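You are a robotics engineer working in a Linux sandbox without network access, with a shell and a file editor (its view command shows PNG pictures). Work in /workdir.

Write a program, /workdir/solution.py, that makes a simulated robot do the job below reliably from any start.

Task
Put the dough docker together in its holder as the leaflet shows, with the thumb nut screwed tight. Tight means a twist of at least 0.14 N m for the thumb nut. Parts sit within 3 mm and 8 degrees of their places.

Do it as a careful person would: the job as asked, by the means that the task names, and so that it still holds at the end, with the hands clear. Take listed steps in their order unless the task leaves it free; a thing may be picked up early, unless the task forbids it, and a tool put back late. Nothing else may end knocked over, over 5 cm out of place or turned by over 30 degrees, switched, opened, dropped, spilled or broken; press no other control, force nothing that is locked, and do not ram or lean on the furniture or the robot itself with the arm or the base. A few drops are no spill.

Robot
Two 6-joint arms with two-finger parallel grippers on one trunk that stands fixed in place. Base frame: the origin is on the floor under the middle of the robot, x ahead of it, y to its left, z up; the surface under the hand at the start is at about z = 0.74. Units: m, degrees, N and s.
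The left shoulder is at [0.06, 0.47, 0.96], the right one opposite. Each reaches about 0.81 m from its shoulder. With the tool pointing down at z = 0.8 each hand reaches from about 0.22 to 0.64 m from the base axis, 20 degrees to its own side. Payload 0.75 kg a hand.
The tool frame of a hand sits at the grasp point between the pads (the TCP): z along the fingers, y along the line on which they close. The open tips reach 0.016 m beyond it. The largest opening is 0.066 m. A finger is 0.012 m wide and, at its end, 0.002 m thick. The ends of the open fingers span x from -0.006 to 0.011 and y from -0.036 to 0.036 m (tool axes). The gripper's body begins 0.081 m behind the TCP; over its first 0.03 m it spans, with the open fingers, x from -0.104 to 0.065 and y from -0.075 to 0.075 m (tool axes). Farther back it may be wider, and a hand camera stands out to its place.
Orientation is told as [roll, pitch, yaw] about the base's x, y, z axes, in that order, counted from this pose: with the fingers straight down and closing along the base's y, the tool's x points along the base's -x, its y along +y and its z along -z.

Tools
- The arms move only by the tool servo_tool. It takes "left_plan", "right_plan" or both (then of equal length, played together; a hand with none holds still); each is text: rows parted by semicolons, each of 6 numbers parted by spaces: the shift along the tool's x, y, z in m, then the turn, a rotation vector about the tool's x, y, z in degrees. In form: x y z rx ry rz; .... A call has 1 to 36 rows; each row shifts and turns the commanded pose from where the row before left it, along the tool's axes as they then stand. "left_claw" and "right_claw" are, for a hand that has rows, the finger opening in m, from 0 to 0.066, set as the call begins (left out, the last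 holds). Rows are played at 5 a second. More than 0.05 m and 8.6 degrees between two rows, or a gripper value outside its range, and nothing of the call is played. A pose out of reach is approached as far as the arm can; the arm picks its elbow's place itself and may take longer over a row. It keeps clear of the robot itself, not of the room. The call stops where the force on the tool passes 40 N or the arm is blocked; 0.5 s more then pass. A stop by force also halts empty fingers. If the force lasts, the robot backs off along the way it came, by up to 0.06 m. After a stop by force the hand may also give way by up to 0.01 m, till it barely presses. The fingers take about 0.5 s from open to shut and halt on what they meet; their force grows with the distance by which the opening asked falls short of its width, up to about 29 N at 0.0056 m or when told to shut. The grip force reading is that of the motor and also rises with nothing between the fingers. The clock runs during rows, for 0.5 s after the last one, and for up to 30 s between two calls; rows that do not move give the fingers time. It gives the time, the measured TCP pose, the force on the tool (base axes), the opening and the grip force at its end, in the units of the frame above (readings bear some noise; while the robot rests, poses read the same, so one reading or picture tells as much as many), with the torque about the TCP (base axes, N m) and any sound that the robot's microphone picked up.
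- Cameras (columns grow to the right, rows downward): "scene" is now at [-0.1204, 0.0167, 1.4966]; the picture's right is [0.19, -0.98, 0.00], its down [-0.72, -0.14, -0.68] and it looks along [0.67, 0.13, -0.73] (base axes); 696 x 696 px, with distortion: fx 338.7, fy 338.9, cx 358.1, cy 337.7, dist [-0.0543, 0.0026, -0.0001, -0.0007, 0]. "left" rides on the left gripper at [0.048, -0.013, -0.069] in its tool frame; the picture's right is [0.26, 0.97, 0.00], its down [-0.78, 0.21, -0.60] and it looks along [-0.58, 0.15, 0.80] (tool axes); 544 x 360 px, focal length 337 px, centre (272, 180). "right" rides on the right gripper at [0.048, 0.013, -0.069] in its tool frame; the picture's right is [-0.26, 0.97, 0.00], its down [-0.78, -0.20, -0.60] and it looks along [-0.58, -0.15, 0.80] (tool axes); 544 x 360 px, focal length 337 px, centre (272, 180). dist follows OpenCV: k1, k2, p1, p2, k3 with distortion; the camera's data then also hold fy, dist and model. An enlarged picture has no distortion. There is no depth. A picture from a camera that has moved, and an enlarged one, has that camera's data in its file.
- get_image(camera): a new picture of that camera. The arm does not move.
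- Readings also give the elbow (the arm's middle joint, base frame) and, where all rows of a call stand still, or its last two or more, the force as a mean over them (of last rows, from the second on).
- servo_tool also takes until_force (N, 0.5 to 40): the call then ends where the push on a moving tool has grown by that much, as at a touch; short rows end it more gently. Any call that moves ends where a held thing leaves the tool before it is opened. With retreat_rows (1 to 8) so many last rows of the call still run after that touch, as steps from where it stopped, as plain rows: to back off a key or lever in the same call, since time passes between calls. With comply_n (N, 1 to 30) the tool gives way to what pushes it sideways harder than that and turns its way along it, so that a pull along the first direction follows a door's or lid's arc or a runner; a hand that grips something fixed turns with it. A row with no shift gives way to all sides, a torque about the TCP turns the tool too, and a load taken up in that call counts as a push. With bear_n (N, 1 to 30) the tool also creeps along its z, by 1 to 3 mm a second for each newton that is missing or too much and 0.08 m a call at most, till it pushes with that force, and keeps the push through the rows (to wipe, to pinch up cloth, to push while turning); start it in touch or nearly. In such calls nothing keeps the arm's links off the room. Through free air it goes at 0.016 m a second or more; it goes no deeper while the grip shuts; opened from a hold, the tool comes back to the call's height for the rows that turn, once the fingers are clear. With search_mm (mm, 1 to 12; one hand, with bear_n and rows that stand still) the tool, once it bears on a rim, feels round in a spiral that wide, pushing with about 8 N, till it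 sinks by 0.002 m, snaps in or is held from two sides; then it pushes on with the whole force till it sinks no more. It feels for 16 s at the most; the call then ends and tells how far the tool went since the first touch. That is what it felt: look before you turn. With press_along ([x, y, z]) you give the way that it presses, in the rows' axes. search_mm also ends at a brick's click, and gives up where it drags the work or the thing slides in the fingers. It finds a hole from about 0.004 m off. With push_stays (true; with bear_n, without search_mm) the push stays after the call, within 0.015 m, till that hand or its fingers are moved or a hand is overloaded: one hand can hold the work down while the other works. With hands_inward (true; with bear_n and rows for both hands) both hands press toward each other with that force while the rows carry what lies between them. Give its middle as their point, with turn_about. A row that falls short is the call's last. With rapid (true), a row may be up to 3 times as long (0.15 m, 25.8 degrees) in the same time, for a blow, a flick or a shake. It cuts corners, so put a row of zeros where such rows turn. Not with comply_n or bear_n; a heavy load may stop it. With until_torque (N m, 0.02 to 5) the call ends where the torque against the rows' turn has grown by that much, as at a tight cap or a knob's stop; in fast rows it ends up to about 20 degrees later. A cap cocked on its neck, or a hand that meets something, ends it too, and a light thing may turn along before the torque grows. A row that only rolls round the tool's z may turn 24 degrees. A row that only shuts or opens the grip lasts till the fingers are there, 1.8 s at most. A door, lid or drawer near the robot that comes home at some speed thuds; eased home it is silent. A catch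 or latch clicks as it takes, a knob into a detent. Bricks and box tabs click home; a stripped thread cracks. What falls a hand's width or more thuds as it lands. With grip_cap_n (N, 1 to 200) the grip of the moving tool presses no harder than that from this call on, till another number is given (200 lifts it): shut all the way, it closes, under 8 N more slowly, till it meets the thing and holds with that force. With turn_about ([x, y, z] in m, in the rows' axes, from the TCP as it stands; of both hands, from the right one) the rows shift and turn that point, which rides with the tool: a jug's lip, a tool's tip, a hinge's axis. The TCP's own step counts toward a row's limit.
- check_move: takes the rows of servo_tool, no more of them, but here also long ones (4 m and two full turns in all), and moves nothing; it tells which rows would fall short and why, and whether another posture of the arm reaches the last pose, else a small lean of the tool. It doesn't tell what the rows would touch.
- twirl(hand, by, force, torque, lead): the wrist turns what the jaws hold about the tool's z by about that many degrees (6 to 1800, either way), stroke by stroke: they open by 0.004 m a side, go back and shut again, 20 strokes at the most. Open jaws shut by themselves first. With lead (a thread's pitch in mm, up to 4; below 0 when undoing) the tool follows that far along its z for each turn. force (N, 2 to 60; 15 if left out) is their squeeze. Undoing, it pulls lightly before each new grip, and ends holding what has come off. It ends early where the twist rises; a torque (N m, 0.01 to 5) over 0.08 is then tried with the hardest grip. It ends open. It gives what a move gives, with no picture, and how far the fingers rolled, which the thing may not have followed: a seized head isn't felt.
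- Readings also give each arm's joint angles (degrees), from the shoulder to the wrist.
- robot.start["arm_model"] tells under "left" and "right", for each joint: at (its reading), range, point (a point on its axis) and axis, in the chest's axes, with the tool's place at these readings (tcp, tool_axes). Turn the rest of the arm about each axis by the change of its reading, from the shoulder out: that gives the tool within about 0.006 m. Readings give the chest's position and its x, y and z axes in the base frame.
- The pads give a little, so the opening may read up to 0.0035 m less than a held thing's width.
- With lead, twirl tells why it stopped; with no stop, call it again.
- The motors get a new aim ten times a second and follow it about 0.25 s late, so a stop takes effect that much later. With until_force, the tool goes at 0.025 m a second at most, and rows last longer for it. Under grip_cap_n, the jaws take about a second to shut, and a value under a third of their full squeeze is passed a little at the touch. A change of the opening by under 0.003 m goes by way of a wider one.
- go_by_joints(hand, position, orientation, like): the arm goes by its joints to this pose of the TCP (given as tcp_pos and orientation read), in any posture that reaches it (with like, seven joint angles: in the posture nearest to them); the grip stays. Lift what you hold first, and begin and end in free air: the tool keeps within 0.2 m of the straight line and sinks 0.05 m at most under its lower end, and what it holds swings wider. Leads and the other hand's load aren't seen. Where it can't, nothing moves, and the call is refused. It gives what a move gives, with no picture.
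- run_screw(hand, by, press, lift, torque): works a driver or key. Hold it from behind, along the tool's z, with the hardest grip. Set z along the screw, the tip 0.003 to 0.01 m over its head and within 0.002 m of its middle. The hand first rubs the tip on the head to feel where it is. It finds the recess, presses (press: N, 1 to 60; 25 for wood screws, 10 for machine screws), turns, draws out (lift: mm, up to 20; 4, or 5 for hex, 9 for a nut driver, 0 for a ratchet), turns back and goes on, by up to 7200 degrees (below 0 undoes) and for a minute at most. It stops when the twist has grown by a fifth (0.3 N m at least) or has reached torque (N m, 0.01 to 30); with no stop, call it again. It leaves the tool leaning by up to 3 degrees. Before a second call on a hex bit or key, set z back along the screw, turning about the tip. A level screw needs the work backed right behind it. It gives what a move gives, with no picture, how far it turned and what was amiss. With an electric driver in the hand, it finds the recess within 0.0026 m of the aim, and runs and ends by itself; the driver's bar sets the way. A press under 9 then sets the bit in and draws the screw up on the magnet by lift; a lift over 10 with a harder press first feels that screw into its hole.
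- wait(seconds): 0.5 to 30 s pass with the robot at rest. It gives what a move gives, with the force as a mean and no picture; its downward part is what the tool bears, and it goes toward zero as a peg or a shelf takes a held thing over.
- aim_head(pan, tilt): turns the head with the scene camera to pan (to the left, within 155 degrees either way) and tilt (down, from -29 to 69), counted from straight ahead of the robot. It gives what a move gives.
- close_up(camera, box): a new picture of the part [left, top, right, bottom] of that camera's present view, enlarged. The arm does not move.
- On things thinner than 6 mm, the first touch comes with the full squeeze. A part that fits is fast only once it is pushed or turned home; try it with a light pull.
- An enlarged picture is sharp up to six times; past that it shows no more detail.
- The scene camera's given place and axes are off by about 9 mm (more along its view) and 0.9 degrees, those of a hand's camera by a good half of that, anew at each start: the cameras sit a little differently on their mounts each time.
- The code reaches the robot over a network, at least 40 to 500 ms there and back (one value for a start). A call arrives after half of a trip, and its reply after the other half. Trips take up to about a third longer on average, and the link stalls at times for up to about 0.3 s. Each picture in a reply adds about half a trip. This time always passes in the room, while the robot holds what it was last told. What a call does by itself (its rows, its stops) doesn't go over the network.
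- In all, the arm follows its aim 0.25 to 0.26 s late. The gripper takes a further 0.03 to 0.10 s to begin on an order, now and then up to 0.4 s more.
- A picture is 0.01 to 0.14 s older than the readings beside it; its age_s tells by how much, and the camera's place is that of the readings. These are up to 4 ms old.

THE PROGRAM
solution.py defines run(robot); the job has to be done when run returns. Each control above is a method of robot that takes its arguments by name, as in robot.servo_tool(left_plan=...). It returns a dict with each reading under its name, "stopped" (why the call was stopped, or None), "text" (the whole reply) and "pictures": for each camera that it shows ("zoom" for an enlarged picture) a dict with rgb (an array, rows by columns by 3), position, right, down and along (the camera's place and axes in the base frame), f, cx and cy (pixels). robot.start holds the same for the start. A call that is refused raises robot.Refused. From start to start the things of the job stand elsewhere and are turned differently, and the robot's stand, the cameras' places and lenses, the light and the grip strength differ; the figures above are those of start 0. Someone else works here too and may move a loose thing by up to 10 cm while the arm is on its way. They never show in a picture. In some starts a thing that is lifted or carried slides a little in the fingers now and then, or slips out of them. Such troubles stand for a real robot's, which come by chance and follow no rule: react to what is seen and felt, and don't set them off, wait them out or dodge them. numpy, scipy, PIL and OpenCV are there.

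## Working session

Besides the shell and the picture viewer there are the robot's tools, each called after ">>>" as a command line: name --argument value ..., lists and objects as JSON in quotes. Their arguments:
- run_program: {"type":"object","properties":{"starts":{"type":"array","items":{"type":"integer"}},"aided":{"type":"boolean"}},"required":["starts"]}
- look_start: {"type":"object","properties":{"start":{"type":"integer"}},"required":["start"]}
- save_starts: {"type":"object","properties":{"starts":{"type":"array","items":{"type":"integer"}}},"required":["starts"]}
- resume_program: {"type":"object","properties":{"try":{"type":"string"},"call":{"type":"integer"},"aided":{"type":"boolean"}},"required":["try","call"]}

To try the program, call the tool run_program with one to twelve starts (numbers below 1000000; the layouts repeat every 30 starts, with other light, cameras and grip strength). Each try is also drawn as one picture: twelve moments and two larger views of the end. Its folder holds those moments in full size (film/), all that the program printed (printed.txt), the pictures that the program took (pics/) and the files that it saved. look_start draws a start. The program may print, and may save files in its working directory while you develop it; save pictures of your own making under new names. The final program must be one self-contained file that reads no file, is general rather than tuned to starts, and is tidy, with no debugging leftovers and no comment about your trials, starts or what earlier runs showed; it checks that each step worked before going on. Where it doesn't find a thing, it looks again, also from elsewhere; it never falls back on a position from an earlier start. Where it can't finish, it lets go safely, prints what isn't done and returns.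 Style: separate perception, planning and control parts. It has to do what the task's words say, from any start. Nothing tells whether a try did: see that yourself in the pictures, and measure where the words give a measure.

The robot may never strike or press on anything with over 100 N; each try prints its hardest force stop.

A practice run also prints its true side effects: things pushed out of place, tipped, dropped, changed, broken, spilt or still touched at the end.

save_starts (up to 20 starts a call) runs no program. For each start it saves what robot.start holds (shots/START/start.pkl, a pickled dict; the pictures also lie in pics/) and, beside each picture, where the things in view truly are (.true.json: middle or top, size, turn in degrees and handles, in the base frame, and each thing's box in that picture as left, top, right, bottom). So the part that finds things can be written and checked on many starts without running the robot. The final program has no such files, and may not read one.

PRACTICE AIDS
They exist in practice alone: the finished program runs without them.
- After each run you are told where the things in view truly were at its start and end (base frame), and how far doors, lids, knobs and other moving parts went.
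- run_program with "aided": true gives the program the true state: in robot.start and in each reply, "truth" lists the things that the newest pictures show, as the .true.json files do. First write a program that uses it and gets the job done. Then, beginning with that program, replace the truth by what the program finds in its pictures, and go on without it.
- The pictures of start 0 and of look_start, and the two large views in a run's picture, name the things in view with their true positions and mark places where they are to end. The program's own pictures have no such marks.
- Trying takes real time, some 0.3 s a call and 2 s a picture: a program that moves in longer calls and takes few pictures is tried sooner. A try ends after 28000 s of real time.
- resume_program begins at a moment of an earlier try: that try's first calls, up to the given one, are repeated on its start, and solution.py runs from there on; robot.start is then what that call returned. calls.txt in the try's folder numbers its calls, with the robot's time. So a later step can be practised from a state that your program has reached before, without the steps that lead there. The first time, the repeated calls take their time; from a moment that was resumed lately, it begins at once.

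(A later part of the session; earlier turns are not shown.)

```bash
cd /workdir; cat dev/src/40_planning.py dev/src/42_strategy.py
```

```text
# ======================================================================================
# Planning: clearance, grasps and paths
# ======================================================================================

def hand_spheres(opening):
    """Spheres that cover the hand, in the tool's frame: rows of x, y, z and radius. The fingers come first."""
    spheres = []
    for side, depth in itertools.product((1, -1), (1.3, 5, 10, 16, 24, 33, 44, 56, 69, 82)):
        radius = (2 + 0.33 * min(depth, 60)) / 2
        rear, front = max(-3.1 - 0.353 * depth, -25), min(6.8 + 0.353 * depth, 33)
        for x in np.linspace(rear + 0.7 * radius, front - 0.7 * radius, 4):
            spheres.append((x, side * (opening / 2 / MM + 0.095 * depth + radius), 16 - depth, radius))
    spheres += [(x, y, z, 6) for x in (-25, 1, 27) for y in np.linspace(-70, 70, 12) for z in (-80, -99)]
    spheres += [(56, -11, -84, 17), (56, 11, -84, 17), (40, 0, -108, 22), (-50, 0, -112, 25), (-90, 0, -120, 37),
                (0, 0, -125, 45), (0, 0, -165, 42), (0, 0, -200, 45)]
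    return np.array(spheres) * MM


FINGER_SPHERES = 80


def load_spheres(load):
    rim = radial(np.arange(12) * 30 * DEG) * (load.kind.radius - load.kind.height / 2)
    return np.c_[load.pose.out(rim), np.full(12, load.kind.height / 2)]


def tool_axes(heading, tilt):
    """The fingers close level; a positive tilt leans the hand so that its camera comes over what it holds."""
    return rot_z(heading) @ rot_y(tilt) @ TOOL_DOWN


def grasp_pose(kind, middle, axes):
    """The tool's pose that puts the pads on an upright part with the fingertips just above its foot."""
    cosine = -axes[..., 2, 2]
    tips = (3.5 if kind is NUT else 1.7) * MM + 5 * MM * np.sqrt(np.maximum(1 - cosine ** 2, 0))
    touch = np.maximum(kind.height / 2, tips + MM)
    on_pad = FINGER_END - ((touch - tips) / cosine)[..., None] * UP
    return Pose(middle + (touch - kind.height / 2)[..., None] * UP - (axes @ on_pad[..., None])[..., 0], axes)


def touch_point(part):
    return part.pose.p + (part.kind.height / 2 - (0 if part.kind is NUT else 2 * MM)) * UP


def grasp_opening(kind):
    return min(2 * kind.radius + 13 * MM, FULL_OPENING)


@dataclass
class Grasp:
    """How to take a part or put it down: the hand comes from `back` beyond a point just above it."""
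    hand: str
    heading: float
    tilt: float
    back: np.ndarray
    cost: float


@dataclass
class Station:
    """How the hand stands at the axle; with the nut it turns clockwise from there by `stroke`."""
    heading: float
    tilt: float
    stroke: float
    cost: float


@dataclass
class Drag:
    """How to draw a part along the table by `shift`, with one corner of an open finger on its middle."""
    hand: str
    axes: np.ndarray
    corner: np.ndarray
    back: np.ndarray
    shift: np.ndarray
    cost: float

    def pose(self, point):
        return Pose(point - self.axes @ self.corner, self.axes)


class Planner:
    """Plans for one arm among the solids that it is given."""

    LOW = vec(-110, -60, 18, -150, 17, -168) * DEG
    HIGH = vec(110, 79.5, 158, 150, 122, 168) * DEG
    HEADINGS = np.arange(72) * 5 * DEG
    TILTS = np.arange(-45, 41, 5) * DEG
    THREADING_TILTS = np.arange(10, 41, 5) * DEG
    SCREWING_TILTS = np.arange(-40, 21, 5) * DEG

    def __init__(self, hand, kinematics, camera_mount):
        self.hand, self.kinematics, self.camera_mount = hand, kinematics, camera_mount
        foot = kinematics.shoulder * vec(1, 1, 0)
        self.body = [DECK, Solid.post(foot, 0.112, 0.92), Solid.post(foot, 0.075, 1.03)]
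        self.random = np.random.default_rng(0)

    def strain(self, q):
        """How awkward a posture is: infinite beyond the limits, high near a stretched elbow or a straight wrist."""
        allowed = ((q > self.LOW) & (q < self.HIGH)).all(-1)
        room = np.minimum(q - self.LOW, self.HIGH - q) / (vec(10, 6, 30, 40, 20, 16) * DEG)
        return np.where(allowed, (np.maximum(1 - room, 0) ** 2).sum(-1) * 2, np.inf)

    def clearance(self, q, spheres, solids, tips_down=False):
        """The least room around the hand and forearm, less what the hand's true place may be off."""
        elbow, wrist, tool = self.kinematics.links(q)
        forearm = wrist[:, None] + vec(0.2, 0.4, 0.6, 0.8)[:, None] * (elbow - wrist)[:, None]
        points = np.concatenate([spheres[:, :3] @ tool.R.swapaxes(1, 2) + tool.p[:, None], forearm], 1)
        doubt = MM + 0.06 * np.minimum(np.linalg.norm(spheres[:, :3] - FINGER_END, axis=1), 0.13)
        radii = np.r_[spheres[:, 3] + doubt, [0.05] * 4]
        room = (points[..., 2] - TABLE_Z - radii)[:, FINGER_SPHERES if tips_down else 0:].min(1)
        flat = points.reshape(-1, 3)
        columns = np.ascontiguousarray(flat.T, np.float32)
        reach = np.tile(radii + AMPLE_ROOM, len(q)).astype(np.float32)
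        room = np.minimum(room, AMPLE_ROOM)
        for solid in solids + self.body:
            low, high = solid.bounds
            near = np.flatnonzero((columns[2] - reach < high[2]) & (columns[0] - reach < high[0]) & (columns[0] + reach > low[0]))
            near = near[(columns[1, near] - reach[near] < high[1]) & (columns[1, near] + reach[near] > low[1])]
            np.minimum.at(room, near // len(radii), solid.distance(flat[near]) - radii[near % len(radii)])
        return room

    def pose_costs(self, poses, spheres, solids, tips_down=False, live=None, spare=0.0):
        """The cost of each of an array of tool poses; infinite where the arm can't take it."""
        q = self.kinematics.inverse(poses)
        cost = self.strain(q)
        if live is not None:
            cost[~live] = np.inf
        valid = np.isfinite(cost)
        if valid.any():
            room = self.clearance(q[valid], spheres, solids, tips_down)
            cost[valid] += np.where(room > 0, 5 * np.exp((spare - np.abs(room)) / (4 * MM)), np.inf)
        return cost

    def sight_costs(self, poses, part, solids, live):
        """A cost for each pose from which the hand's camera would see the part badly."""
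        axes = poses.R[live]
        eye = poses.p[live] + axes @ self.camera_mount.p
        local = ((part.pose.p - eye)[:, None] @ axes @ self.camera_mount.R)[:, 0]
        outside = ((np.abs(local[:, :2]) + part.kind.radius + 6 * MM) / local[:, 2:] - FIELD_OF_VIEW).max(1)
        shares = np.linspace(0.15, 0.8, 9)
        points = eye[:, None] + shares[:, None] * (part.pose.p - eye)[:, None]
        near = [solid for solid in solids if solid.distance(part.pose.p.copy()) < 0.13] or solids
        gaps = np.min([solid.distance(points) for solid in near], 0)
        cost = np.zeros(len(live))
        cost[live] = 20 * np.maximum(outside, 0) + 3 * np.clip(1 - gaps / (shares * part.kind.radius), 0, 2).max(1) ** 2
        return cost

    def approaches(self, near, part, spheres, solids, live):
        """For each of an array of poses, the best way back from it to a roomy place, and that way's cost."""
        backs = HOVER * unit(np.vstack([UP] + [UP + lean * radial(np.arange(0, 360, 40) * DEG) for lean in (0.45, 1.2)]))
        index = np.flatnonzero(live)
        axes = np.repeat(near.R[index], len(backs), 0)
        halfway, hover = [Pose((near.p[index, None] + share * backs).reshape(-1, 3), axes) for share in (0.4, 1)]
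        costs = self.pose_costs(halfway, spheres, solids)
        costs = np.maximum(costs, self.pose_costs(hover, spheres, solids, live=np.isfinite(costs), spare=HOVER_ROOM))
        costs = (costs + self.sight_costs(hover, part, solids, np.isfinite(costs))).reshape(len(index), len(backs))
        costs += 1 - backs[:, 2] / HOVER + np.abs(near.R[index, :, 1] @ backs.T) / HOVER
        choice, cost = np.zeros(len(live), int), np.full(len(live), np.inf)
        choice[index], cost[index] = costs.argmin(1), costs.min(1) / 2
        return backs[choice], cost

    def grasps(self, part, solids, tilts):
        """The best way to take a part at each tilt."""
        kind = part.kind
        heading, tilt = [x.ravel() for x in np.meshgrid(self.HEADINGS, tilts)]
        at = grasp_pose(kind, part.pose.p, tool_axes(heading, tilt))
        near = at.shifted(near_rise(kind) * UP)
        spheres = hand_spheres(grasp_opening(kind))
        cost = self.pose_costs(at, spheres, solids, True)
        cost = np.maximum(cost, self.pose_costs(near, spheres, solids, True, np.isfinite(cost)))
        cost += self.sight_costs(near, part, solids, np.isfinite(cost))
        runner_up = np.sort(cost.reshape(len(tilts), -1), 1)[:, 1].repeat(len(self.HEADINGS))
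        backs, extra = self.approaches(near, part, spheres, solids, np.isfinite(cost) & (cost <= runner_up))
        cost = cost + extra
        best = [min(np.flatnonzero(tilt == t), key=cost.__getitem__) for t in tilts]
        return [Grasp(self.hand, heading[i], tilt[i], backs[i], cost[i]) for i in best if np.isfinite(cost[i])]

    def reach_costs(self, kind, places, tilts):
        """For each place, the least strain with which the hand gets there, whatever may stand in its way."""
        heading, tilt = [x.ravel() for x in np.meshgrid(self.HEADINGS[::3], tilts)]
        at = grasp_pose(kind, places[:, None], tool_axes(heading, tilt))
        return self.strain(self.kinematics.inverse(Pose(at.p, np.broadcast_to(at.R, at.p.shape + (3,))))).min(1)

    def station(self, kind, tilt, tip, headings):
        """The best of the headings for putting a part over the axle, and for guiding it down or turning it."""
        def costs(turned, drop):
            at = grasp_pose(kind, tip + (kind.height / 2 - drop) * UP, tool_axes(headings - turned, np.full(len(headings), tilt)))
            q = self.kinematics.inverse(at)
            return self.strain(q) + 0.2 * np.abs(q[:, 3])

        stations = []
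        leaning = ((tilt - (0 if kind is NUT else 20 * DEG)) / ((28 if kind is NUT else 18) * DEG)) ** 2
        for stroke, extra in ((180 * DEG, 0), (135 * DEG, 0.3), (90 * DEG, 1), (45 * DEG, 5)) if kind is NUT else ((0, 0),):
            poses = [(0, -0.025)] + ([(t, 0.005) for t in np.linspace(-12 * DEG, stroke, 12)] if stroke else [(0, 0), (0, GUIDED)])
            each = np.array([costs(*pose) for pose in poses])
            cost = (each.mean(0) + each.max(0)) / 2 + extra + leaning
            stations.append(Station(headings[cost.argmin()], tilt, stroke, cost.min()))
        return min(stations, key=lambda station: station.cost)

    def touches(self, part, side, solids):
        """Ways to set a corner of one open finger on the part's middle, as drags of no length."""
        spheres, top = hand_spheres(FULL_OPENING), touch_point(part)
        angles = self.random.uniform((-180, -55, -55), (180, 55, 55), (4000, 3)) * DEG
        for spread in (10, 5, 2.5, 0):
            axes = rot_z(angles[:, 0]) @ rot_axis(angles[:, 1], 1, 2) @ rot_y(angles[:, 2]) @ TOOL_DOWN
            rises = axes[:, 2]
            corners = FINGER_END + side * (FULL_OPENING / 2 + MM) * EY - 4.9 * MM * np.sign(rises[:, :1]) * EX
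            pointed = (np.abs(rises[:, 0]) > 0.2) & (side * rises[:, 1] < 0.04) & (rises[:, 2] < -0.5)
            at = Pose(top - (axes @ corners[..., None])[..., 0], axes)
            cost = self.pose_costs(at, spheres - vec(0, 0, 0, spread * MM), solids, True, pointed, spread * MM)
            cost += self.sight_costs(at, part, solids, np.isfinite(cost)) / 2
            if spread:
                best = angles[np.argsort(cost)[:60]]
                angles = np.vstack([best + self.random.normal(size=best.shape) * spread * DEG * (k > 0) for k in range(10)])
        near = at.shifted(TOUCH_RISE * UP)
        cost = np.maximum(cost, self.pose_costs(near, spheres, solids, True, np.isfinite(cost)))
        backs, extra = self.approaches(near, part, spheres, solids, np.isfinite(cost) & (cost <= np.sort(cost)[50]))
        cost = cost + extra
        return [Drag(self.hand, axes[i], corners[i], backs[i], np.zeros(3), cost[i])
                for i in np.argsort(cost)[:100] if np.isfinite(cost[i])]

    def drag(self, part, touches, shift, solids):
        """The best of the touches for drawing a part by that shift and leaving it there, or None."""
        at = Pose(np.array([t.pose(touch_point(part)).p for t in touches]), np.array([t.axes for t in touches]))
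        worst = np.zeros(len(touches))
        for offset in [shift + HOVER / 2 * UP] + list(np.linspace(shift, 0 * shift, int(norm(shift) / 0.015) + 2)):
            worst = np.maximum(worst, self.pose_costs(at.shifted(offset), hand_spheres(FULL_OPENING), solids, True, np.isfinite(worst)))
        return cheapest(replace(touch, shift=shift, cost=(touch.cost + cost) / 2) for touch, cost in zip(touches, worst))

    def guided_depth(self, seat, room, solids):
        """How far, up to `room`, the hand can go down the axle with a part."""
        depths = np.linspace(min(room, GUIDED), 18 * MM, 8)
        poses = Pose(seat.p - depths[:, None] * UP, np.broadcast_to(seat.R, (8, 3, 3)))
        q = self.kinematics.inverse(poses)
        clear = (self.clearance(q, hand_spheres(FULL_OPENING), solids) > MM) & np.isfinite(self.strain(q))
        return depths[clear.argmax() if clear.any() else -1]

    def within_reach(self, pose):
        """The pose, leant about the fingertips as little as keeps the elbow bent."""
        pivot = pose.out(FINGER_END)
        for _ in range(16):
            q = self.kinematics.inverse(pose)
            if q[2] > self.LOW[2] - 2 * DEG and q[1] < self.HIGH[1]:
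                break
            pose = pose.turned(turn(0.5 * DEG * unit(np.cross(self.kinematics.shoulder - pivot, pose.axis))), pivot)
        return pose

    def lookouts(self, middle, solids):
        """Tool poses, well above all things, from which the hand's camera looks down around that point."""
        count = 2500
        places = middle * vec(1, 1, 0) + self.random.uniform((-0.2, -0.25, 1.0), (0.2, 0.25, 1.03), (count, 3))
        poses = Pose(places, tool_axes(self.random.uniform(0, 360, count) * DEG, self.random.uniform(-10, 35, count) * DEG))
        costs = self.pose_costs(poses, hand_spheres(FULL_OPENING) + vec(0, 0, 0, 15 * MM), solids)
        return [Pose(poses.p[i], poses.R[i]) for i in np.flatnonzero(costs < 0.5)[:250]]

    def is_free(self, a, b, spheres, solids, room):
        count = int(np.abs((b - a) * vec(0.7, 0.7, 0.5, 0.25, 0.25, 0.13)).sum() / 0.012) + 2
        return self.clearance(np.linspace(a, b, count), spheres, solids).min() > room

    def route(self, start, goal, spheres, solids):
        """Joint waypoints of a clear way from start to goal, or None."""
        ends = self.clearance(np.array([start, goal]), spheres, solids)
        rooms = np.minimum(ends - 1.5 * MM, TRAVEL_ROOM)
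        if self.is_free(start, goal, spheres, solids, TRAVEL_ROOM):
            return [start, goal]
        exits = [self.way_out(q, spheres, solids, room) for q, room in zip((start, goal), rooms)]
        if None in exits:
            return None
        middle = self.connect(exits[0][-1], exits[1][-1], spheres, solids)
        return middle and exits[0][:-1] + middle + exits[1][-2::-1]

    def way_out(self, q, spheres, solids, room):
        """Waypoints from a narrow place to one with room to travel, climbing the clearance."""
        way = [q]
        for _ in range(14):
            here = self.clearance(way[-1][None], spheres, solids)[0]
            if here > TRAVEL_ROOM + 4 * MM:
                return way
            steps = way[-1] + self.random.normal(size=(60, 6)) * vec(1, 1, 1.5, 3, 3, 4) * DEG
            steps = steps[((steps > np.minimum(self.LOW, q)) & (steps < np.maximum(self.HIGH, q))).all(1)]
            for i in np.argsort(-self.clearance(steps, spheres, solids))[:5]:
                if self.is_free(way[-1], steps[i], spheres, solids, room):
                    way.append(steps[i])
                    break
        return None

    def connect(self, a, b, spheres, solids):
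        """The shortest of some clear ways between two roomy postures, by way of raised ones."""
        def length(way):
            return np.abs(np.diff(way, axis=0) / JOINT_SPEEDS).max(1).sum()

        def raised(q, spread):
            step = self.random.normal(size=6) * vec(8, 8, 10, 10, 10, 15) * spread * DEG
            return np.clip(q + step - vec(0, 1, 0.4, 0, -0.6, 0) * self.random.uniform(3, 30) * DEG, self.LOW, self.HIGH)

        for spread in (0.3, 1, 2):
            ways = [[a, b]] + [[a, raised(a + self.random.uniform() * (b - a), spread), b] for _ in range(25)]
            ways += [[a, raised(a, spread), raised(b, spread), b] for _ in range(40)]
            for way in sorted(ways, key=length):
                if all(self.is_free(p, q, spheres, solids, TRAVEL_ROOM) for p, q in zip(way, way[1:])):
                    return way
        return None


HOVER = 45 * MM
HOVER_ROOM = 4 * MM
GUIDED = 70 * MM
TOUCH_RISE = 8 * MM
FIELD_OF_VIEW = vec(0.8, 0.53)
TRAVEL_ROOM = 18 * MM
AMPLE_ROOM = 26 * MM
JOINT_SPEEDS = vec(22, 22, 28, 40, 40, 40) * DEG


def near_rise(kind):
    """How far above the grasp the fingertips clear the part's top."""
    return kind.height + 4 * MM


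# ---- Choosing what to do next ----------------------------------------------------------

@dataclass
class Transfer:
    """Take a part from the table to the axle."""
    part: Part
    grasp: Grasp
    station: Station
    cost: float


@dataclass
class Relay:
    """Take a part to a handier spot on the table."""
    part: Part
    grasp: Grasp
    spot: np.ndarray
    placing: Grasp
    cost: float


class Strategy:
    """Chooses the part, the hand and the way. Parts that lie awkwardly are moved while the axle is still bare."""

    DETOUR = 2.5

    def __init__(self, world, planners):
        self.world, self.planners = world, planners
        self._stations = {}

    def stations(self, planner, kind, turned=0.0):
        """The usable station at each tilt. A wheel, `turned` so far in the hand, is to end with its pins in line."""
        headings = planner.HEADINGS if kind is not WHEEL else wrap(self.world.holder.yaw - turned, kind.period) + np.arange(12) * kind.period
        key = (planner.hand, kind, round(headings[0], 3), *np.round(self.world.tip, 3))
        if key not in self._stations:
            tilts = planner.SCREWING_TILTS if kind is NUT else planner.THREADING_TILTS
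            stations = [planner.station(kind, tilt, self.world.tip, headings) for tilt in tilts]
            self._stations[key] = {station.tilt: station for station in stations if np.isfinite(station.cost)}
        return self._stations[key]

    def transfers(self, part, solids):
        found = []
        for planner in self.planners.values():
            tilts = list(self.stations(planner, part.kind))
            for grasp in planner.grasps(part, solids, tilts) if tilts else ():
                station = self.stations(planner, part.kind, part.pose.yaw - grasp.heading).get(grasp.tilt)
                if station:
                    found.append(Transfer(part, grasp, station, grasp.cost + station.cost))
        return found

    def transfer_cost(self, part, solids):
        """By how much the best transfer of a part is worse than that of one that lies ideally."""
        ideal = min(s.cost for planner in self.planners.values() for s in self.stations(planner, part.kind).values())
        return min([transfer.cost for transfer in self.transfers(part, solids)] + [np.inf]) - ideal

    def lifts(self, part, solids):
        """All ways to take the part up, the best first."""
        grasps = [g for planner in self.planners.values() for g in planner.grasps(part, solids, planner.TILTS)]
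        return sorted(grasps, key=lambda grasp: grasp.cost + (grasp.tilt / (50 * DEG)) ** 2)

    def free_spots(self, part, room):
        """Places on the table with so much room around the part, the nearest first."""
        world = self.world
        x, y = np.meshgrid(np.arange(0.25, world.leaflet.p[0], 0.02), world.holder.p[1] + np.arange(-0.34, 0.3, 0.02))
        spots = np.c_[x.ravel(), y.ravel(), np.full(x.size, TABLE_Z + part.kind.height / 2)]
        gaps = np.min([solid.distance(spots) for solid in world.solids(part)], 0)
        spots = spots[gaps > part.kind.radius + room]
        return spots[np.argsort(np.linalg.norm(spots - part.pose.p, axis=1))]

    def handy(self, kind, spots):
        """Which spots lie well within the reach of a hand that also gets to the axle."""
        costs = [planner.reach_costs(kind, spots, [tilt]) + station.cost
                 for planner in self.planners.values() for tilt, station in self.stations(planner, kind).items()]
        return np.min(costs, 0) < np.min(costs) + 0.8

    def relay_with(self, part, grasp):
        """Where to put down a part that is held with that grasp, or None."""
        planner, world = self.planners[grasp.hand], self.world
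        spots = self.free_spots(part, 30 * MM)
        strain = planner.reach_costs(part.kind, spots, [grasp.tilt])
        spots = spots[self.handy(part.kind, spots) & (strain < strain.min() + 1.5)]
        relays = []
        for spot in spots[::len(spots) // 12 + 1]:
            placed = Part(part.kind, Pose(spot))
            for placing in planner.grasps(placed, world.solids(part), [grasp.tilt]):
                onward = self.transfer_cost(placed, world.solids(part, len(STACK)))
                relays.append(Relay(part, grasp, spot, placing, grasp.cost + placing.cost / 2 + onward))
            if relays and relays[-1].cost < grasp.cost + 0.7:
                break
        return cheapest(relays)

    def relay(self, part):
        lifts = self.lifts(part, self.world.solids(part))
        return next(filter(None, (self.relay_with(part, grasp) for grasp in lifts[:4])), None)

    def drag(self, part):
        """A way to draw the part along the table to where it can be taken up, or None."""
        world, kind = self.world, part.kind
        solids = world.solids(part)
        touches = {hand: planner.touches(part, 1, solids) + planner.touches(part, -1, solids) for hand, planner in self.planners.items()}
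        drags = []
        for direction in radial(np.arange(24) * 15 * DEG):
            way = part.pose.p + np.arange(0, 0.24, 0.01)[:, None] * direction
            gaps = np.min([solid.distance(way + 3 * MM * UP) for solid in solids], 0) - kind.radius
            blocked = np.flatnonzero(gaps < np.minimum(gaps[0] + (np.arange(len(way)) - 1) * MM, 4 * MM))
            for spot in way[4:min([len(way), *blocked]):3]:
                drag = cheapest([self.planners[hand].drag(part, found, spot - part.pose.p, solids) for hand, found in touches.items() if found])
                if drag is None:
                    break
                lifts = self.lifts(Part(kind, Pose(spot)), solids)
                if lifts:
                    drags.append(replace(drag, cost=drag.cost + lifts[0].cost + 8 * norm(drag.shift)))
                    if lifts[0].cost < 1:
                        break
        return cheapest(drags)

    def tidying(self, part):
        """A relay or a drag that makes the part easier to bring to the axle, or None."""
        direct = self.transfer_cost(part, self.world.solids(part, len(STACK)))
        if direct < self.DETOUR + 1:
            return None
        relay = self.relay(part)
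        bound = min(direct, relay.cost + self.DETOUR) if relay else direct
        drag = self.drag(part) if bound > 3 * self.DETOUR else None
        if drag and drag.cost + self.DETOUR < bound:
            return drag
        return relay if bound < direct else None

    def next_transfer(self, hand):
        """The best transfer of the kind of part that comes next; the hand that is at work is preferred."""
        parts = [part for part in self.world.parts if part.kind is ASSEMBLY[self.world.count]]
        transfers = [transfer for part in parts for transfer in self.transfers(part, self.world.solids(part))]
        return min(transfers, key=lambda transfer: transfer.cost - 0.5 * (transfer.grasp.hand == hand), default=None)


def cheapest(plans):
    return min((plan for plan in plans if plan and np.isfinite(plan.cost)), key=lambda plan: plan.cost, default=None)
```

```bash
cd /workdir; cat dev/src/50_control.py dev/src/52_hand.py
```

```text
# ======================================================================================
# Control: the link to the robot and the motion of one arm
# ======================================================================================

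TOUCHING = 7.0


class Trouble(Exception):
    """A step did not work out."""


class Moved(Trouble):
    """A part lies elsewhere than was thought, and its new place is known."""


class Link:
    """The robot's controls and its latest readings."""

    def __init__(self, robot):
        self.robot = robot
        self.start = self.readings = robot.start

    def order(self, control, **arguments):
        reply = getattr(self.robot, control)(**arguments)
        if "left_tcp_pos" in reply:
            self.readings = reply
        return reply


class Arm:
    """Moves one arm. A joint's friction makes it trail its command, so the command is sent that far ahead."""

    ROW_SHIFT, ROW_TURN, ROWS_A_CALL = 0.045, 8 * DEG, 36
    NOTICEABLE = vec(0.025, 0.025, 0.035, 0.08, 0.06, 0.15) * DEG

    def __init__(self, link, hand):
        self.link, self.hand = link, hand
        self.kinematics = Kinematics(link.start["arm_model"][hand], vec(*link.start["chest position"]))
        self.command = self.joints
        self.direction, self.travelled = np.zeros(6), np.zeros(6)
        self.friction = vec((0.17, -0.2, 0.25, 0.2, 0.15, 0.2), (-0.17, -0.3, -0.55, -0.2, -0.45, -0.2)) * DEG
        self.command_known = False

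    def reading(self, name):
        return self.link.readings[f"{self.hand}_{name}"]

    @property
    def pose(self):
        orientation = Rotation.from_euler("xyz", self.reading("orientation"), degrees=True).as_matrix()
        return Pose(vec(*self.reading("tcp_pos")), orientation @ TOOL_DOWN)

    @property
    def joints(self):
        return self.kinematics.inverse(self.pose)

    @property
    def opening(self):
        return self.reading("width")

    @property
    def push(self):
        """The upward force on the tool."""
        return self.reading("force")[2]

    def lag(self, q, direction):
        """By how much each joint trails its command when it has moved in that direction."""
        reach = norm((self.kinematics.forward(q).p - self.kinematics.shoulder)[:2])
        forward, backward = self.friction[0], self.friction[1] - vec(0, 4.45 * DEG * reach, 0, 0, 0, 0)
        return (forward + backward + direction * (forward - backward)) / 2

    def learn_friction(self):
        """After a move through free air, trim the lag to what the joints show."""
        surprise = np.clip(self.command - self.joints - self.lag(self.joints, self.direction), -0.4 * DEG, 0.4 * DEG)
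        self.friction += 0.2 * surprise * vec(self.direction > 0, self.direction < 0) * (self.travelled > 1.5 * DEG)

    def synchronise(self):
        """Give the arm an absolute command where it stands, so that the command is known."""
        self.command = self.joints + self.lag(self.joints, 0)
        self.direction = np.zeros(6)
        pose = self.kinematics.forward(self.command)
        orientation = Rotation.from_matrix(pose.R @ TOOL_DOWN).as_euler("xyz", degrees=True)
        self.link.order("go_by_joints", hand=self.hand, position=pose.p.tolist(), orientation=orientation.tolist())
        self.command_known = True

    def play(self, commands, opening=None, rest=0, **options):
        """Send joint commands, one a row, as steps of the tool."""
        poses = [self.kinematics.forward(self.command)]
        for q in commands:
            last, pose = poses[-1], self.kinematics.forward(q)
            count = int(max(norm(pose.p - last.p) / self.ROW_SHIFT, norm(rotvec(last.R.T @ pose.R)) / self.ROW_TURN)) + 1
            poses += [last.toward(pose, (k + 1) / count) for k in range(count)]
            self.command = q
        steps = [a.inverse() @ b for a, b in zip(poses, poses[1:])]
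        rows = [" ".join(f"{x:.6f}" for x in (*s.p, *rotvec(s.R) / DEG)) for s in steps] + ["0 0 0 0 0 0"] * rest
        if opening is not None:
            options[f"{self.hand}_claw"] = float(np.clip(opening, 0, FULL_OPENING))
        for first in range(0, len(rows), self.ROWS_A_CALL):
            options[f"{self.hand}_plan"] = ";".join(rows[first:first + self.ROWS_A_CALL])
            reply = self.link.order("servo_tool", **options)
            if reply["stopped"] or "out of reach" in reply["text"]:
                note("STOP", reply["stopped"], reply["text"][-300:].replace("\n", "|"))  #DEV
                self.command, self.command_known = self.joints + self.lag(self.joints, self.direction), False
                raise Trouble(f"the {self.hand} arm fell short: {reply['stopped'] or 'out of reach'}")

    def follow(self, path, **options):
        """Take the joints through the path's angles."""
        q, commands = self.joints, []
        extra = self.command - q - self.lag(q, self.direction)
        self.travelled = np.zeros(6)
        for target in path:
            moves = np.abs(target - q) > self.NOTICEABLE
            direction = np.where(moves, np.sign(target - q), self.direction)
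            onward = direction == self.direction
            self.travelled = self.travelled * onward + moves * np.abs(target - q)
            extra = extra * onward * np.exp(-np.abs(target - q) / (3 * DEG))
            if not commands and len(path) > 1 and not onward.all():
                commands.append(q + self.lag(q, direction) + extra)
            self.direction, q = direction, np.where(moves, target, q)
            commands.append(q + self.lag(q, direction) + extra)
        self.play(commands, **options)

    def go_through(self, waypoints, **options):
        """Travel along straight lines between joint waypoints, about as fast as the rows allow."""
        fine = np.vstack([np.linspace(a, b, 20) for a, b in zip(waypoints, waypoints[1:])])
        poses = self.kinematics.forward(fine)
        turns = Rotation.from_matrix(poses.R[:-1].swapaxes(1, 2) @ poses.R[1:]).magnitude()
        rows = np.max([np.linalg.norm(np.diff(poses.p, axis=0), axis=1) / 0.036, turns / (7.2 * DEG),
                       np.abs(np.diff(fine, axis=0)).max(1) / (9 * DEG)], 0)
        times = np.r_[0, np.cumsum(rows + 1e-9)]
        ramp = vec(0.15, 0.4, 0.7)
        speeds = np.r_[ramp, np.ones(max(int(times[-1] - 2 * ramp.sum()) + 1, 0)), ramp[::-1]]
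        stops = np.cumsum(speeds) / speeds.sum() * times[-1]
        self.follow(np.array([np.interp(stops, times, joint) for joint in fine.T]).T, **options)
        self.learn_friction()

    def go_straight(self, pose, speed=0.1, **options):
        start = self.pose
        length = max(norm(pose.p - start.p), 0.15 * norm(rotvec(start.R.T @ pose.R)))
        shares = eased(int(length / speed * 5) + 1)
        self.follow([self.kinematics.inverse(start.toward(pose, s)) for s in shares], **options)

    def nudge(self, pose, point):
        """Make up a small miss of a point of the tool with the outer joints, which take finer steps."""
        q = self.joints
        here, probes = self.kinematics.forward(q), self.kinematics.forward(q + 1e-4 * np.eye(6)[2:])
        shifts = (probes.p + probes.R @ point - here.out(point)) / 1e-4
        turns = rotvec(probes.R @ here.R.T) / 1e-4
        lever = 0.01
        miss = np.r_[pose.out(point) - here.out(point), lever * rotvec(pose.R @ here.R.T)]
        self.follow([q + np.r_[0, 0, np.linalg.lstsq(np.c_[shifts, lever * turns].T, miss, rcond=None)[0]]], rest=1)

    def settle(self, pose, tolerance, point=FINGER_END, speed=0.08, tries=3):
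        """Go straight to the pose and correct till that point of the tool is within the tolerance; give its miss."""
        self.go_straight(pose, speed, rest=1)
        self.learn_friction()
        for _ in range(tries):
            miss = norm(self.pose.out(point) - pose.out(point))
            note("   miss", mm(self.pose.out(point) - pose.out(point)), "F", self.reading("force"))  #DEV
            if miss < tolerance or self.push > TOUCHING:
                break
            if miss < 4 * MM:
                self.nudge(pose, point)
            else:
                self.go_straight(pose, speed, rest=1)
        return self.pose.out(point) - pose.out(point)

    def grip(self, opening, force=None, rest=4):
        self.play([], opening=opening, rest=rest, **({} if force is None else {"grip_cap_n": force}))


def eased(count):
    """Shares of a way, row by row, with a gentle start and end."""
    t = np.arange(1, count + 1) / count
    return (t + t * t * (3 - 2 * t)) / 2


# ---- What a hand can do ------------------------------------------------------------------

GRIP_FORCE = 12.0


class Hand:
    """An arm with its camera and its planner. `load` is the part in its fingers, posed in the tool's frame."""

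    def __init__(self, link, name, world):
        self.name, self.world = name, world
        self.arm = Arm(link, name)
        self.camera = HandCamera(link, self.arm)
        self.planner = Planner(name, self.arm.kinematics, self.camera.mount)
        self.resting = vec(25 if name == "left" else -25, 0, 92, 0, 80, 0) * DEG
        self.load = self.grasp = None
        self.tip_offset = np.zeros(3)

    def travel_joints(self, goal, opening=None, without=None):
        if not self.arm.command_known:
            self.arm.synchronise()
        spheres = hand_spheres(max(self.arm.opening, opening or 0))
        if self.load:
            spheres = np.vstack([spheres, load_spheres(self.load)])
        way = self.planner.route(self.arm.joints, goal, spheres, self.world.solids(without))
        if way is None:
            raise Trouble(f"the {self.name} arm has no clear way")
        self.arm.go_through(way, opening=opening, rest=1)

    def travel(self, pose, opening=None, without=None):
        self.travel_joints(self.arm.kinematics.inverse(self.planner.within_reach(pose)), opening, without)

    def go(self, pose, speed=0.1, **options):
        self.arm.go_straight(self.planner.within_reach(pose), speed, **options)

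    def settle(self, pose, tolerance, point=FINGER_END):
        return self.arm.settle(self.planner.within_reach(pose), tolerance, point)

    def park(self):
        if np.abs(self.arm.joints - self.resting).max() > 5 * DEG:
            self.travel_joints(self.resting, None if self.load else FULL_OPENING)

    def see(self, part, doubt, yaw_known=True):
        """The part as the camera finds it near its supposed pose, or None."""
        seen = self.camera.locate(part.kind, part.pose, doubt, yaw_known)
        return seen and Part(part.kind, Pose(self.camera.trued(seen.p, seen.axis), seen.R))

    def find(self, part):
        """The part as seen from above it. If it lies elsewhere, the world is told where, or that it is gone."""
        seen = self.see(part, 16 * MM, yaw_known=False)
        if seen and norm((seen.pose.p - part.pose.p)[:2]) < 18 * MM:
            return seen
        self.world.parts.remove(part)
        for other in distinct(spot_parts(self.camera.whole(), self.world.fixtures())):
            if other.kind is part.kind and self.world.is_new(other):
                self.world.parts.append(other)
                raise Moved(f"a {part.kind.name} lies elsewhere")
        raise Trouble(f"a {part.kind.name} is not where it was")

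    def take(self, part, grasp):
        """Take a part from the table and lift it."""
        kind, rise = part.kind, near_rise(part.kind) * UP
        axes = tool_axes(grasp.heading, grasp.tilt)
        self.travel(grasp_pose(kind, part.pose.p, axes).shifted(rise + grasp.back), grasp_opening(kind), part)
        seen = self.find(part)
        at = grasp_pose(kind, seen.pose.p, levelled(axes, seen.pose.axis))
        try:
            self.settle(at.shifted(rise), 2.5 * MM)
            seen = self.see(seen, 5 * MM)
            if seen is None:
                raise Trouble(f"the {kind.name} can't be made out from close by")
            at = grasp_pose(kind, seen.pose.p, levelled(axes, seen.pose.axis))
            if norm(self.settle(at, 1 * MM)) > 3 * MM:
                raise Trouble(f"the fingers don't get down to the {kind.name}")
            self.close_on(seen)
            self.grasp = grasp
            self.world.parts.remove(part)
        finally:
            self.go(at.shifted(rise), 0.06)
            self.go(at.shifted(rise + grasp.back))

    def close_on(self, part, force=GRIP_FORCE):
        """Shut the fingers on a part that lies between them."""
        self.arm.grip(0, force, rest=5)
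        note("   grip", part.kind.name, mm(self.arm.opening), self.arm.reading("gripper_force"), self.arm.reading("force"))  #DEV
        if not self.holds(part.kind):
            self.arm.grip(grasp_opening(part.kind))
            raise Trouble(f"the fingers have not got the {part.kind.name}")
        held = self.arm.pose.inverse() @ part.pose
        self.load = Part(part.kind, Pose(held.p * vec(1, 0, 1), turn_between(held.axis, unit(held.axis * vec(1, 0, 1))) @ held.R))

    def holds(self, kind):
        return kind.grip_width - 4.5 * MM < self.arm.opening < 2 * kind.radius + 2 * MM

    def check_load(self):
        """See how the part sits in the fingers now."""
        kind, tool = self.load.kind, self.arm.pose
        for doubt in (4 * MM, 12 * MM) if self.holds(kind) else ():
            seen = self.camera.locate(kind, tool @ self.load.pose, doubt, yaw_known=doubt < 5 * MM)
            if seen:
                self.load = Part(kind, tool.inverse() @ seen)
                return
        raise Trouble(f"the {kind.name} has slipped")

    def let_go(self):
        self.arm.grip(min(grasp_opening(self.load.kind) + 4 * MM, FULL_OPENING), rest=3)
        self.load = None

    def holding(self, foot, axes):
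        """The tool's pose, turned about as `axes`, that stands the load on that point and along its axis."""
        axes = turn_between(axes @ self.load.pose.axis, foot.axis) @ axes
        return Pose(foot.p - axes @ self.load.foot, axes)

    def put_down(self, spot, placing):
        """Stand the load on the table."""
        kind = self.load.kind
        at = self.holding(Pose(vec(*spot[:2], TABLE_Z)), tool_axes(placing.heading, placing.tilt))
        rise = near_rise(kind) * UP
        self.travel(at.shifted(rise + placing.back))
        if not self.holds(kind):
            raise Trouble(f"the {kind.name} has slipped")
        self.go(at.shifted(rise))
        for height in np.arange(7, -11, -2.5) * MM:
            self.go(at.shifted(height * UP), 0.03, rest=1)
            note("   lower", mm(height), mm(self.arm.pose.p - at.p), self.arm.reading("force"))  #DEV
            if self.arm.push > TOUCHING - 2 and self.arm.pose.p[2] > at.p[2] + height + MM:
                break
        placed, here = self.arm.pose @ self.load.pose, self.arm.pose
        self.go(here, 0.03)
        self.let_go()
        self.go(here.shifted(rise), 0.06, rest=1)
        self.note_place(Part(kind, placed), 8 * MM, here.shifted(rise + placing.back))

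    def note_place(self, part, doubt, retreat):
        """Tell the world where a part has come to lie, and draw back from it."""
        seen = self.see(part, doubt, yaw_known=False)
        self.go(retreat)
        if seen is None:
            raise Trouble(f"the {part.kind.name} is not where it was left")
        self.world.parts.append(Part(part.kind, Pose(vec(*seen.pose.p[:2], TABLE_Z + part.kind.height / 2), rot_z(seen.pose.yaw))))

    def drag(self, part, drag):
        """Draw a part along the table with one fingertip on its middle."""
        rise = TOUCH_RISE * UP
        self.travel(drag.pose(touch_point(part)).shifted(rise + drag.back), FULL_OPENING, part)
        seen = self.find(part)
        at = drag.pose(touch_point(seen))
        try:
            self.settle(at.shifted(rise), 1.5 * MM, drag.corner)
            seen = self.see(seen, 5 * MM)
            if seen is None:
                raise Trouble(f"the {part.kind.name} can't be made out from close by")
            at = drag.pose(touch_point(seen))
            self.settle(at.shifted(rise / 2), 0.8 * MM, drag.corner)
        except Trouble:
            self.go(at.shifted(rise + drag.back))
            raise
        self.go(at.shifted(-2 * MM * UP), 0.02, rest=1)
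        note("   touch", mm(self.arm.pose.p - at.p), self.arm.reading("force"))  #DEV
        self.world.parts.remove(part)
        try:
            self.go(at.shifted(drag.shift - 2 * MM * UP), 0.03, rest=1)
            note("   dragged", mm(self.arm.pose.p - at.p - drag.shift), self.arm.reading("force"))  #DEV
        finally:
            at = self.arm.pose
            self.go(at.shifted(1.5 * rise), 0.04, rest=1)
        self.note_place(Part(part.kind, seen.pose.shifted(drag.shift)), 16 * MM, at.shifted(HOVER / 2 * UP))

    def sight_axle(self, kind, heading, tilt):
        """Find the axle's tip with the empty hand standing as it will with the part, and check the stack's top."""
        world, axes = self.world, tool_axes(heading, tilt)
        guess = world.tip + self.tip_offset
        bare = AXLE_TOP - stack_height(world.count)
        for attempt in range(3):
            goal = grasp_pose(kind, guess + (kind.height / 2 + 6 * MM) * UP, axes)
            if norm(self.arm.pose.p - goal.p) < 0.03 and norm(rotvec(self.arm.pose.R.T @ goal.R)) < 70 * DEG:
                self.go(goal, opening=FULL_OPENING, rest=1)
            else:
                self.travel(goal.shifted(15 * MM * UP), FULL_OPENING)
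                self.go(goal, rest=1)
            tip = self.camera.locate_tip(guess, 12 * MM if attempt < 2 else 20 * MM, bare)
            if tip and norm(tip.p - guess) < 5 * MM:
                break
            guess = tip.p if tip else guess + 4 * MM * radial(np.array(heading))
        if tip is None:
            raise Trouble("the axle's tip can't be made out")
        axis = self.check_stack(tip)
        place = self.camera.trued(tip.p, axis)
        self.tip_offset = place - world.tip
        note("   axle", mm(place), dg(axis[:2]), "q", dg(self.arm.joints))  #DEV
        return Pose(place, turn_between(UP, axis))

    def check_stack(self, tip):
        """See that the latest part has gone all the way down; give the axle's direction as that shows it."""
        if self.world.count == 0:
            return tip.axis
        kind = ASSEMBLY[self.world.count - 1]
        drop = AXLE_TOP - stack_height(self.world.count) + kind.height / 2
        axle = Solid(Pose(tip.p - (drop - kind.height / 2) / 2 * tip.axis, tip.R), vec(6 * MM, 6 * MM, (drop - kind.height / 2) / 2), True)
        top = self.camera.locate(kind, Pose(tip.p - drop * tip.axis, tip.R), 3 * MM + 0.06 * drop, False, behind(axle))
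        note("   stack", self.world.count, top and mm(norm(tip.p - top.p) - drop))  #DEV
        if top is None or abs(norm(tip.p - top.p) - drop) > 3 * MM + 0.03 * drop:
            raise Trouble(f"the {kind.name} does not show at its place on the axle")
        return unit(drop * (tip.p - top.p) + 0.04 ** 2 * top.axis)

    def set_on_tip(self, tip, axes, depth):
        """Bring the load over the axle and lower it by that depth; give the pose at which it meets the tip."""
        kind = self.load.kind
        self.travel(self.holding(tip, axes).shifted(25 * MM * UP))
        for attempt in range(4):
            self.check_load()
            if angle_between(axes @ self.load.pose.axis, tip.axis) > 20 * DEG:
                raise Trouble(f"the {kind.name} has turned in the fingers")
            seat = self.holding(tip, axes)
            self.settle(seat.shifted(3 * MM * UP), 0.7 * MM, self.load.foot)
            before = self.arm.push
            self.go(seat.shifted(-depth * UP), 0.025, rest=1)
            short = self.arm.pose.out(self.load.foot)[2] - (tip.p[2] - depth)
            note("   on tip", mm(self.arm.pose.out(self.load.foot) - tip.p), self.arm.reading("force"), before)  #DEV
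            if kind is NUT or short < 3 * MM or self.arm.push - before < 5:
                return seat
            self.go(seat.shifted(15 * MM * UP), 0.05, rest=1)
        raise Trouble(f"the {kind.name} does not go on the axle")

    def thread(self, tip, station):
        """Slide the load down the axle and let it go."""
        world, kind = self.world, self.load.kind
        axes = tool_axes(station.heading, station.tilt)
        if kind is WHEEL:
            axes = rot_z(wrap(world.holder.yaw - Pose(tip.p, axes @ self.load.pose.R).yaw, kind.period)) @ axes
        seat = self.set_on_tip(tip, axes, 8 * MM)
        room = AXLE_TOP - stack_height(world.count) - 3 * MM
        try:
            self.go(seat.shifted(-self.planner.guided_depth(seat.shifted(-self.tip_offset), room, world.fixtures()) * UP), 0.05)
            note("   down", mm(self.arm.pose.p - seat.p), self.arm.reading("force"), mm(self.arm.opening))  #DEV
        finally:
            self.let_go()
            world.count += 1
            self.go(seat.shifted(6 * MM * UP), 0.08)


def levelled(axes, upright):
    """Tool axes that stand to a seen upright direction as the given ones do to the vertical."""
    return turn_between(UP, upright) @ axes
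```

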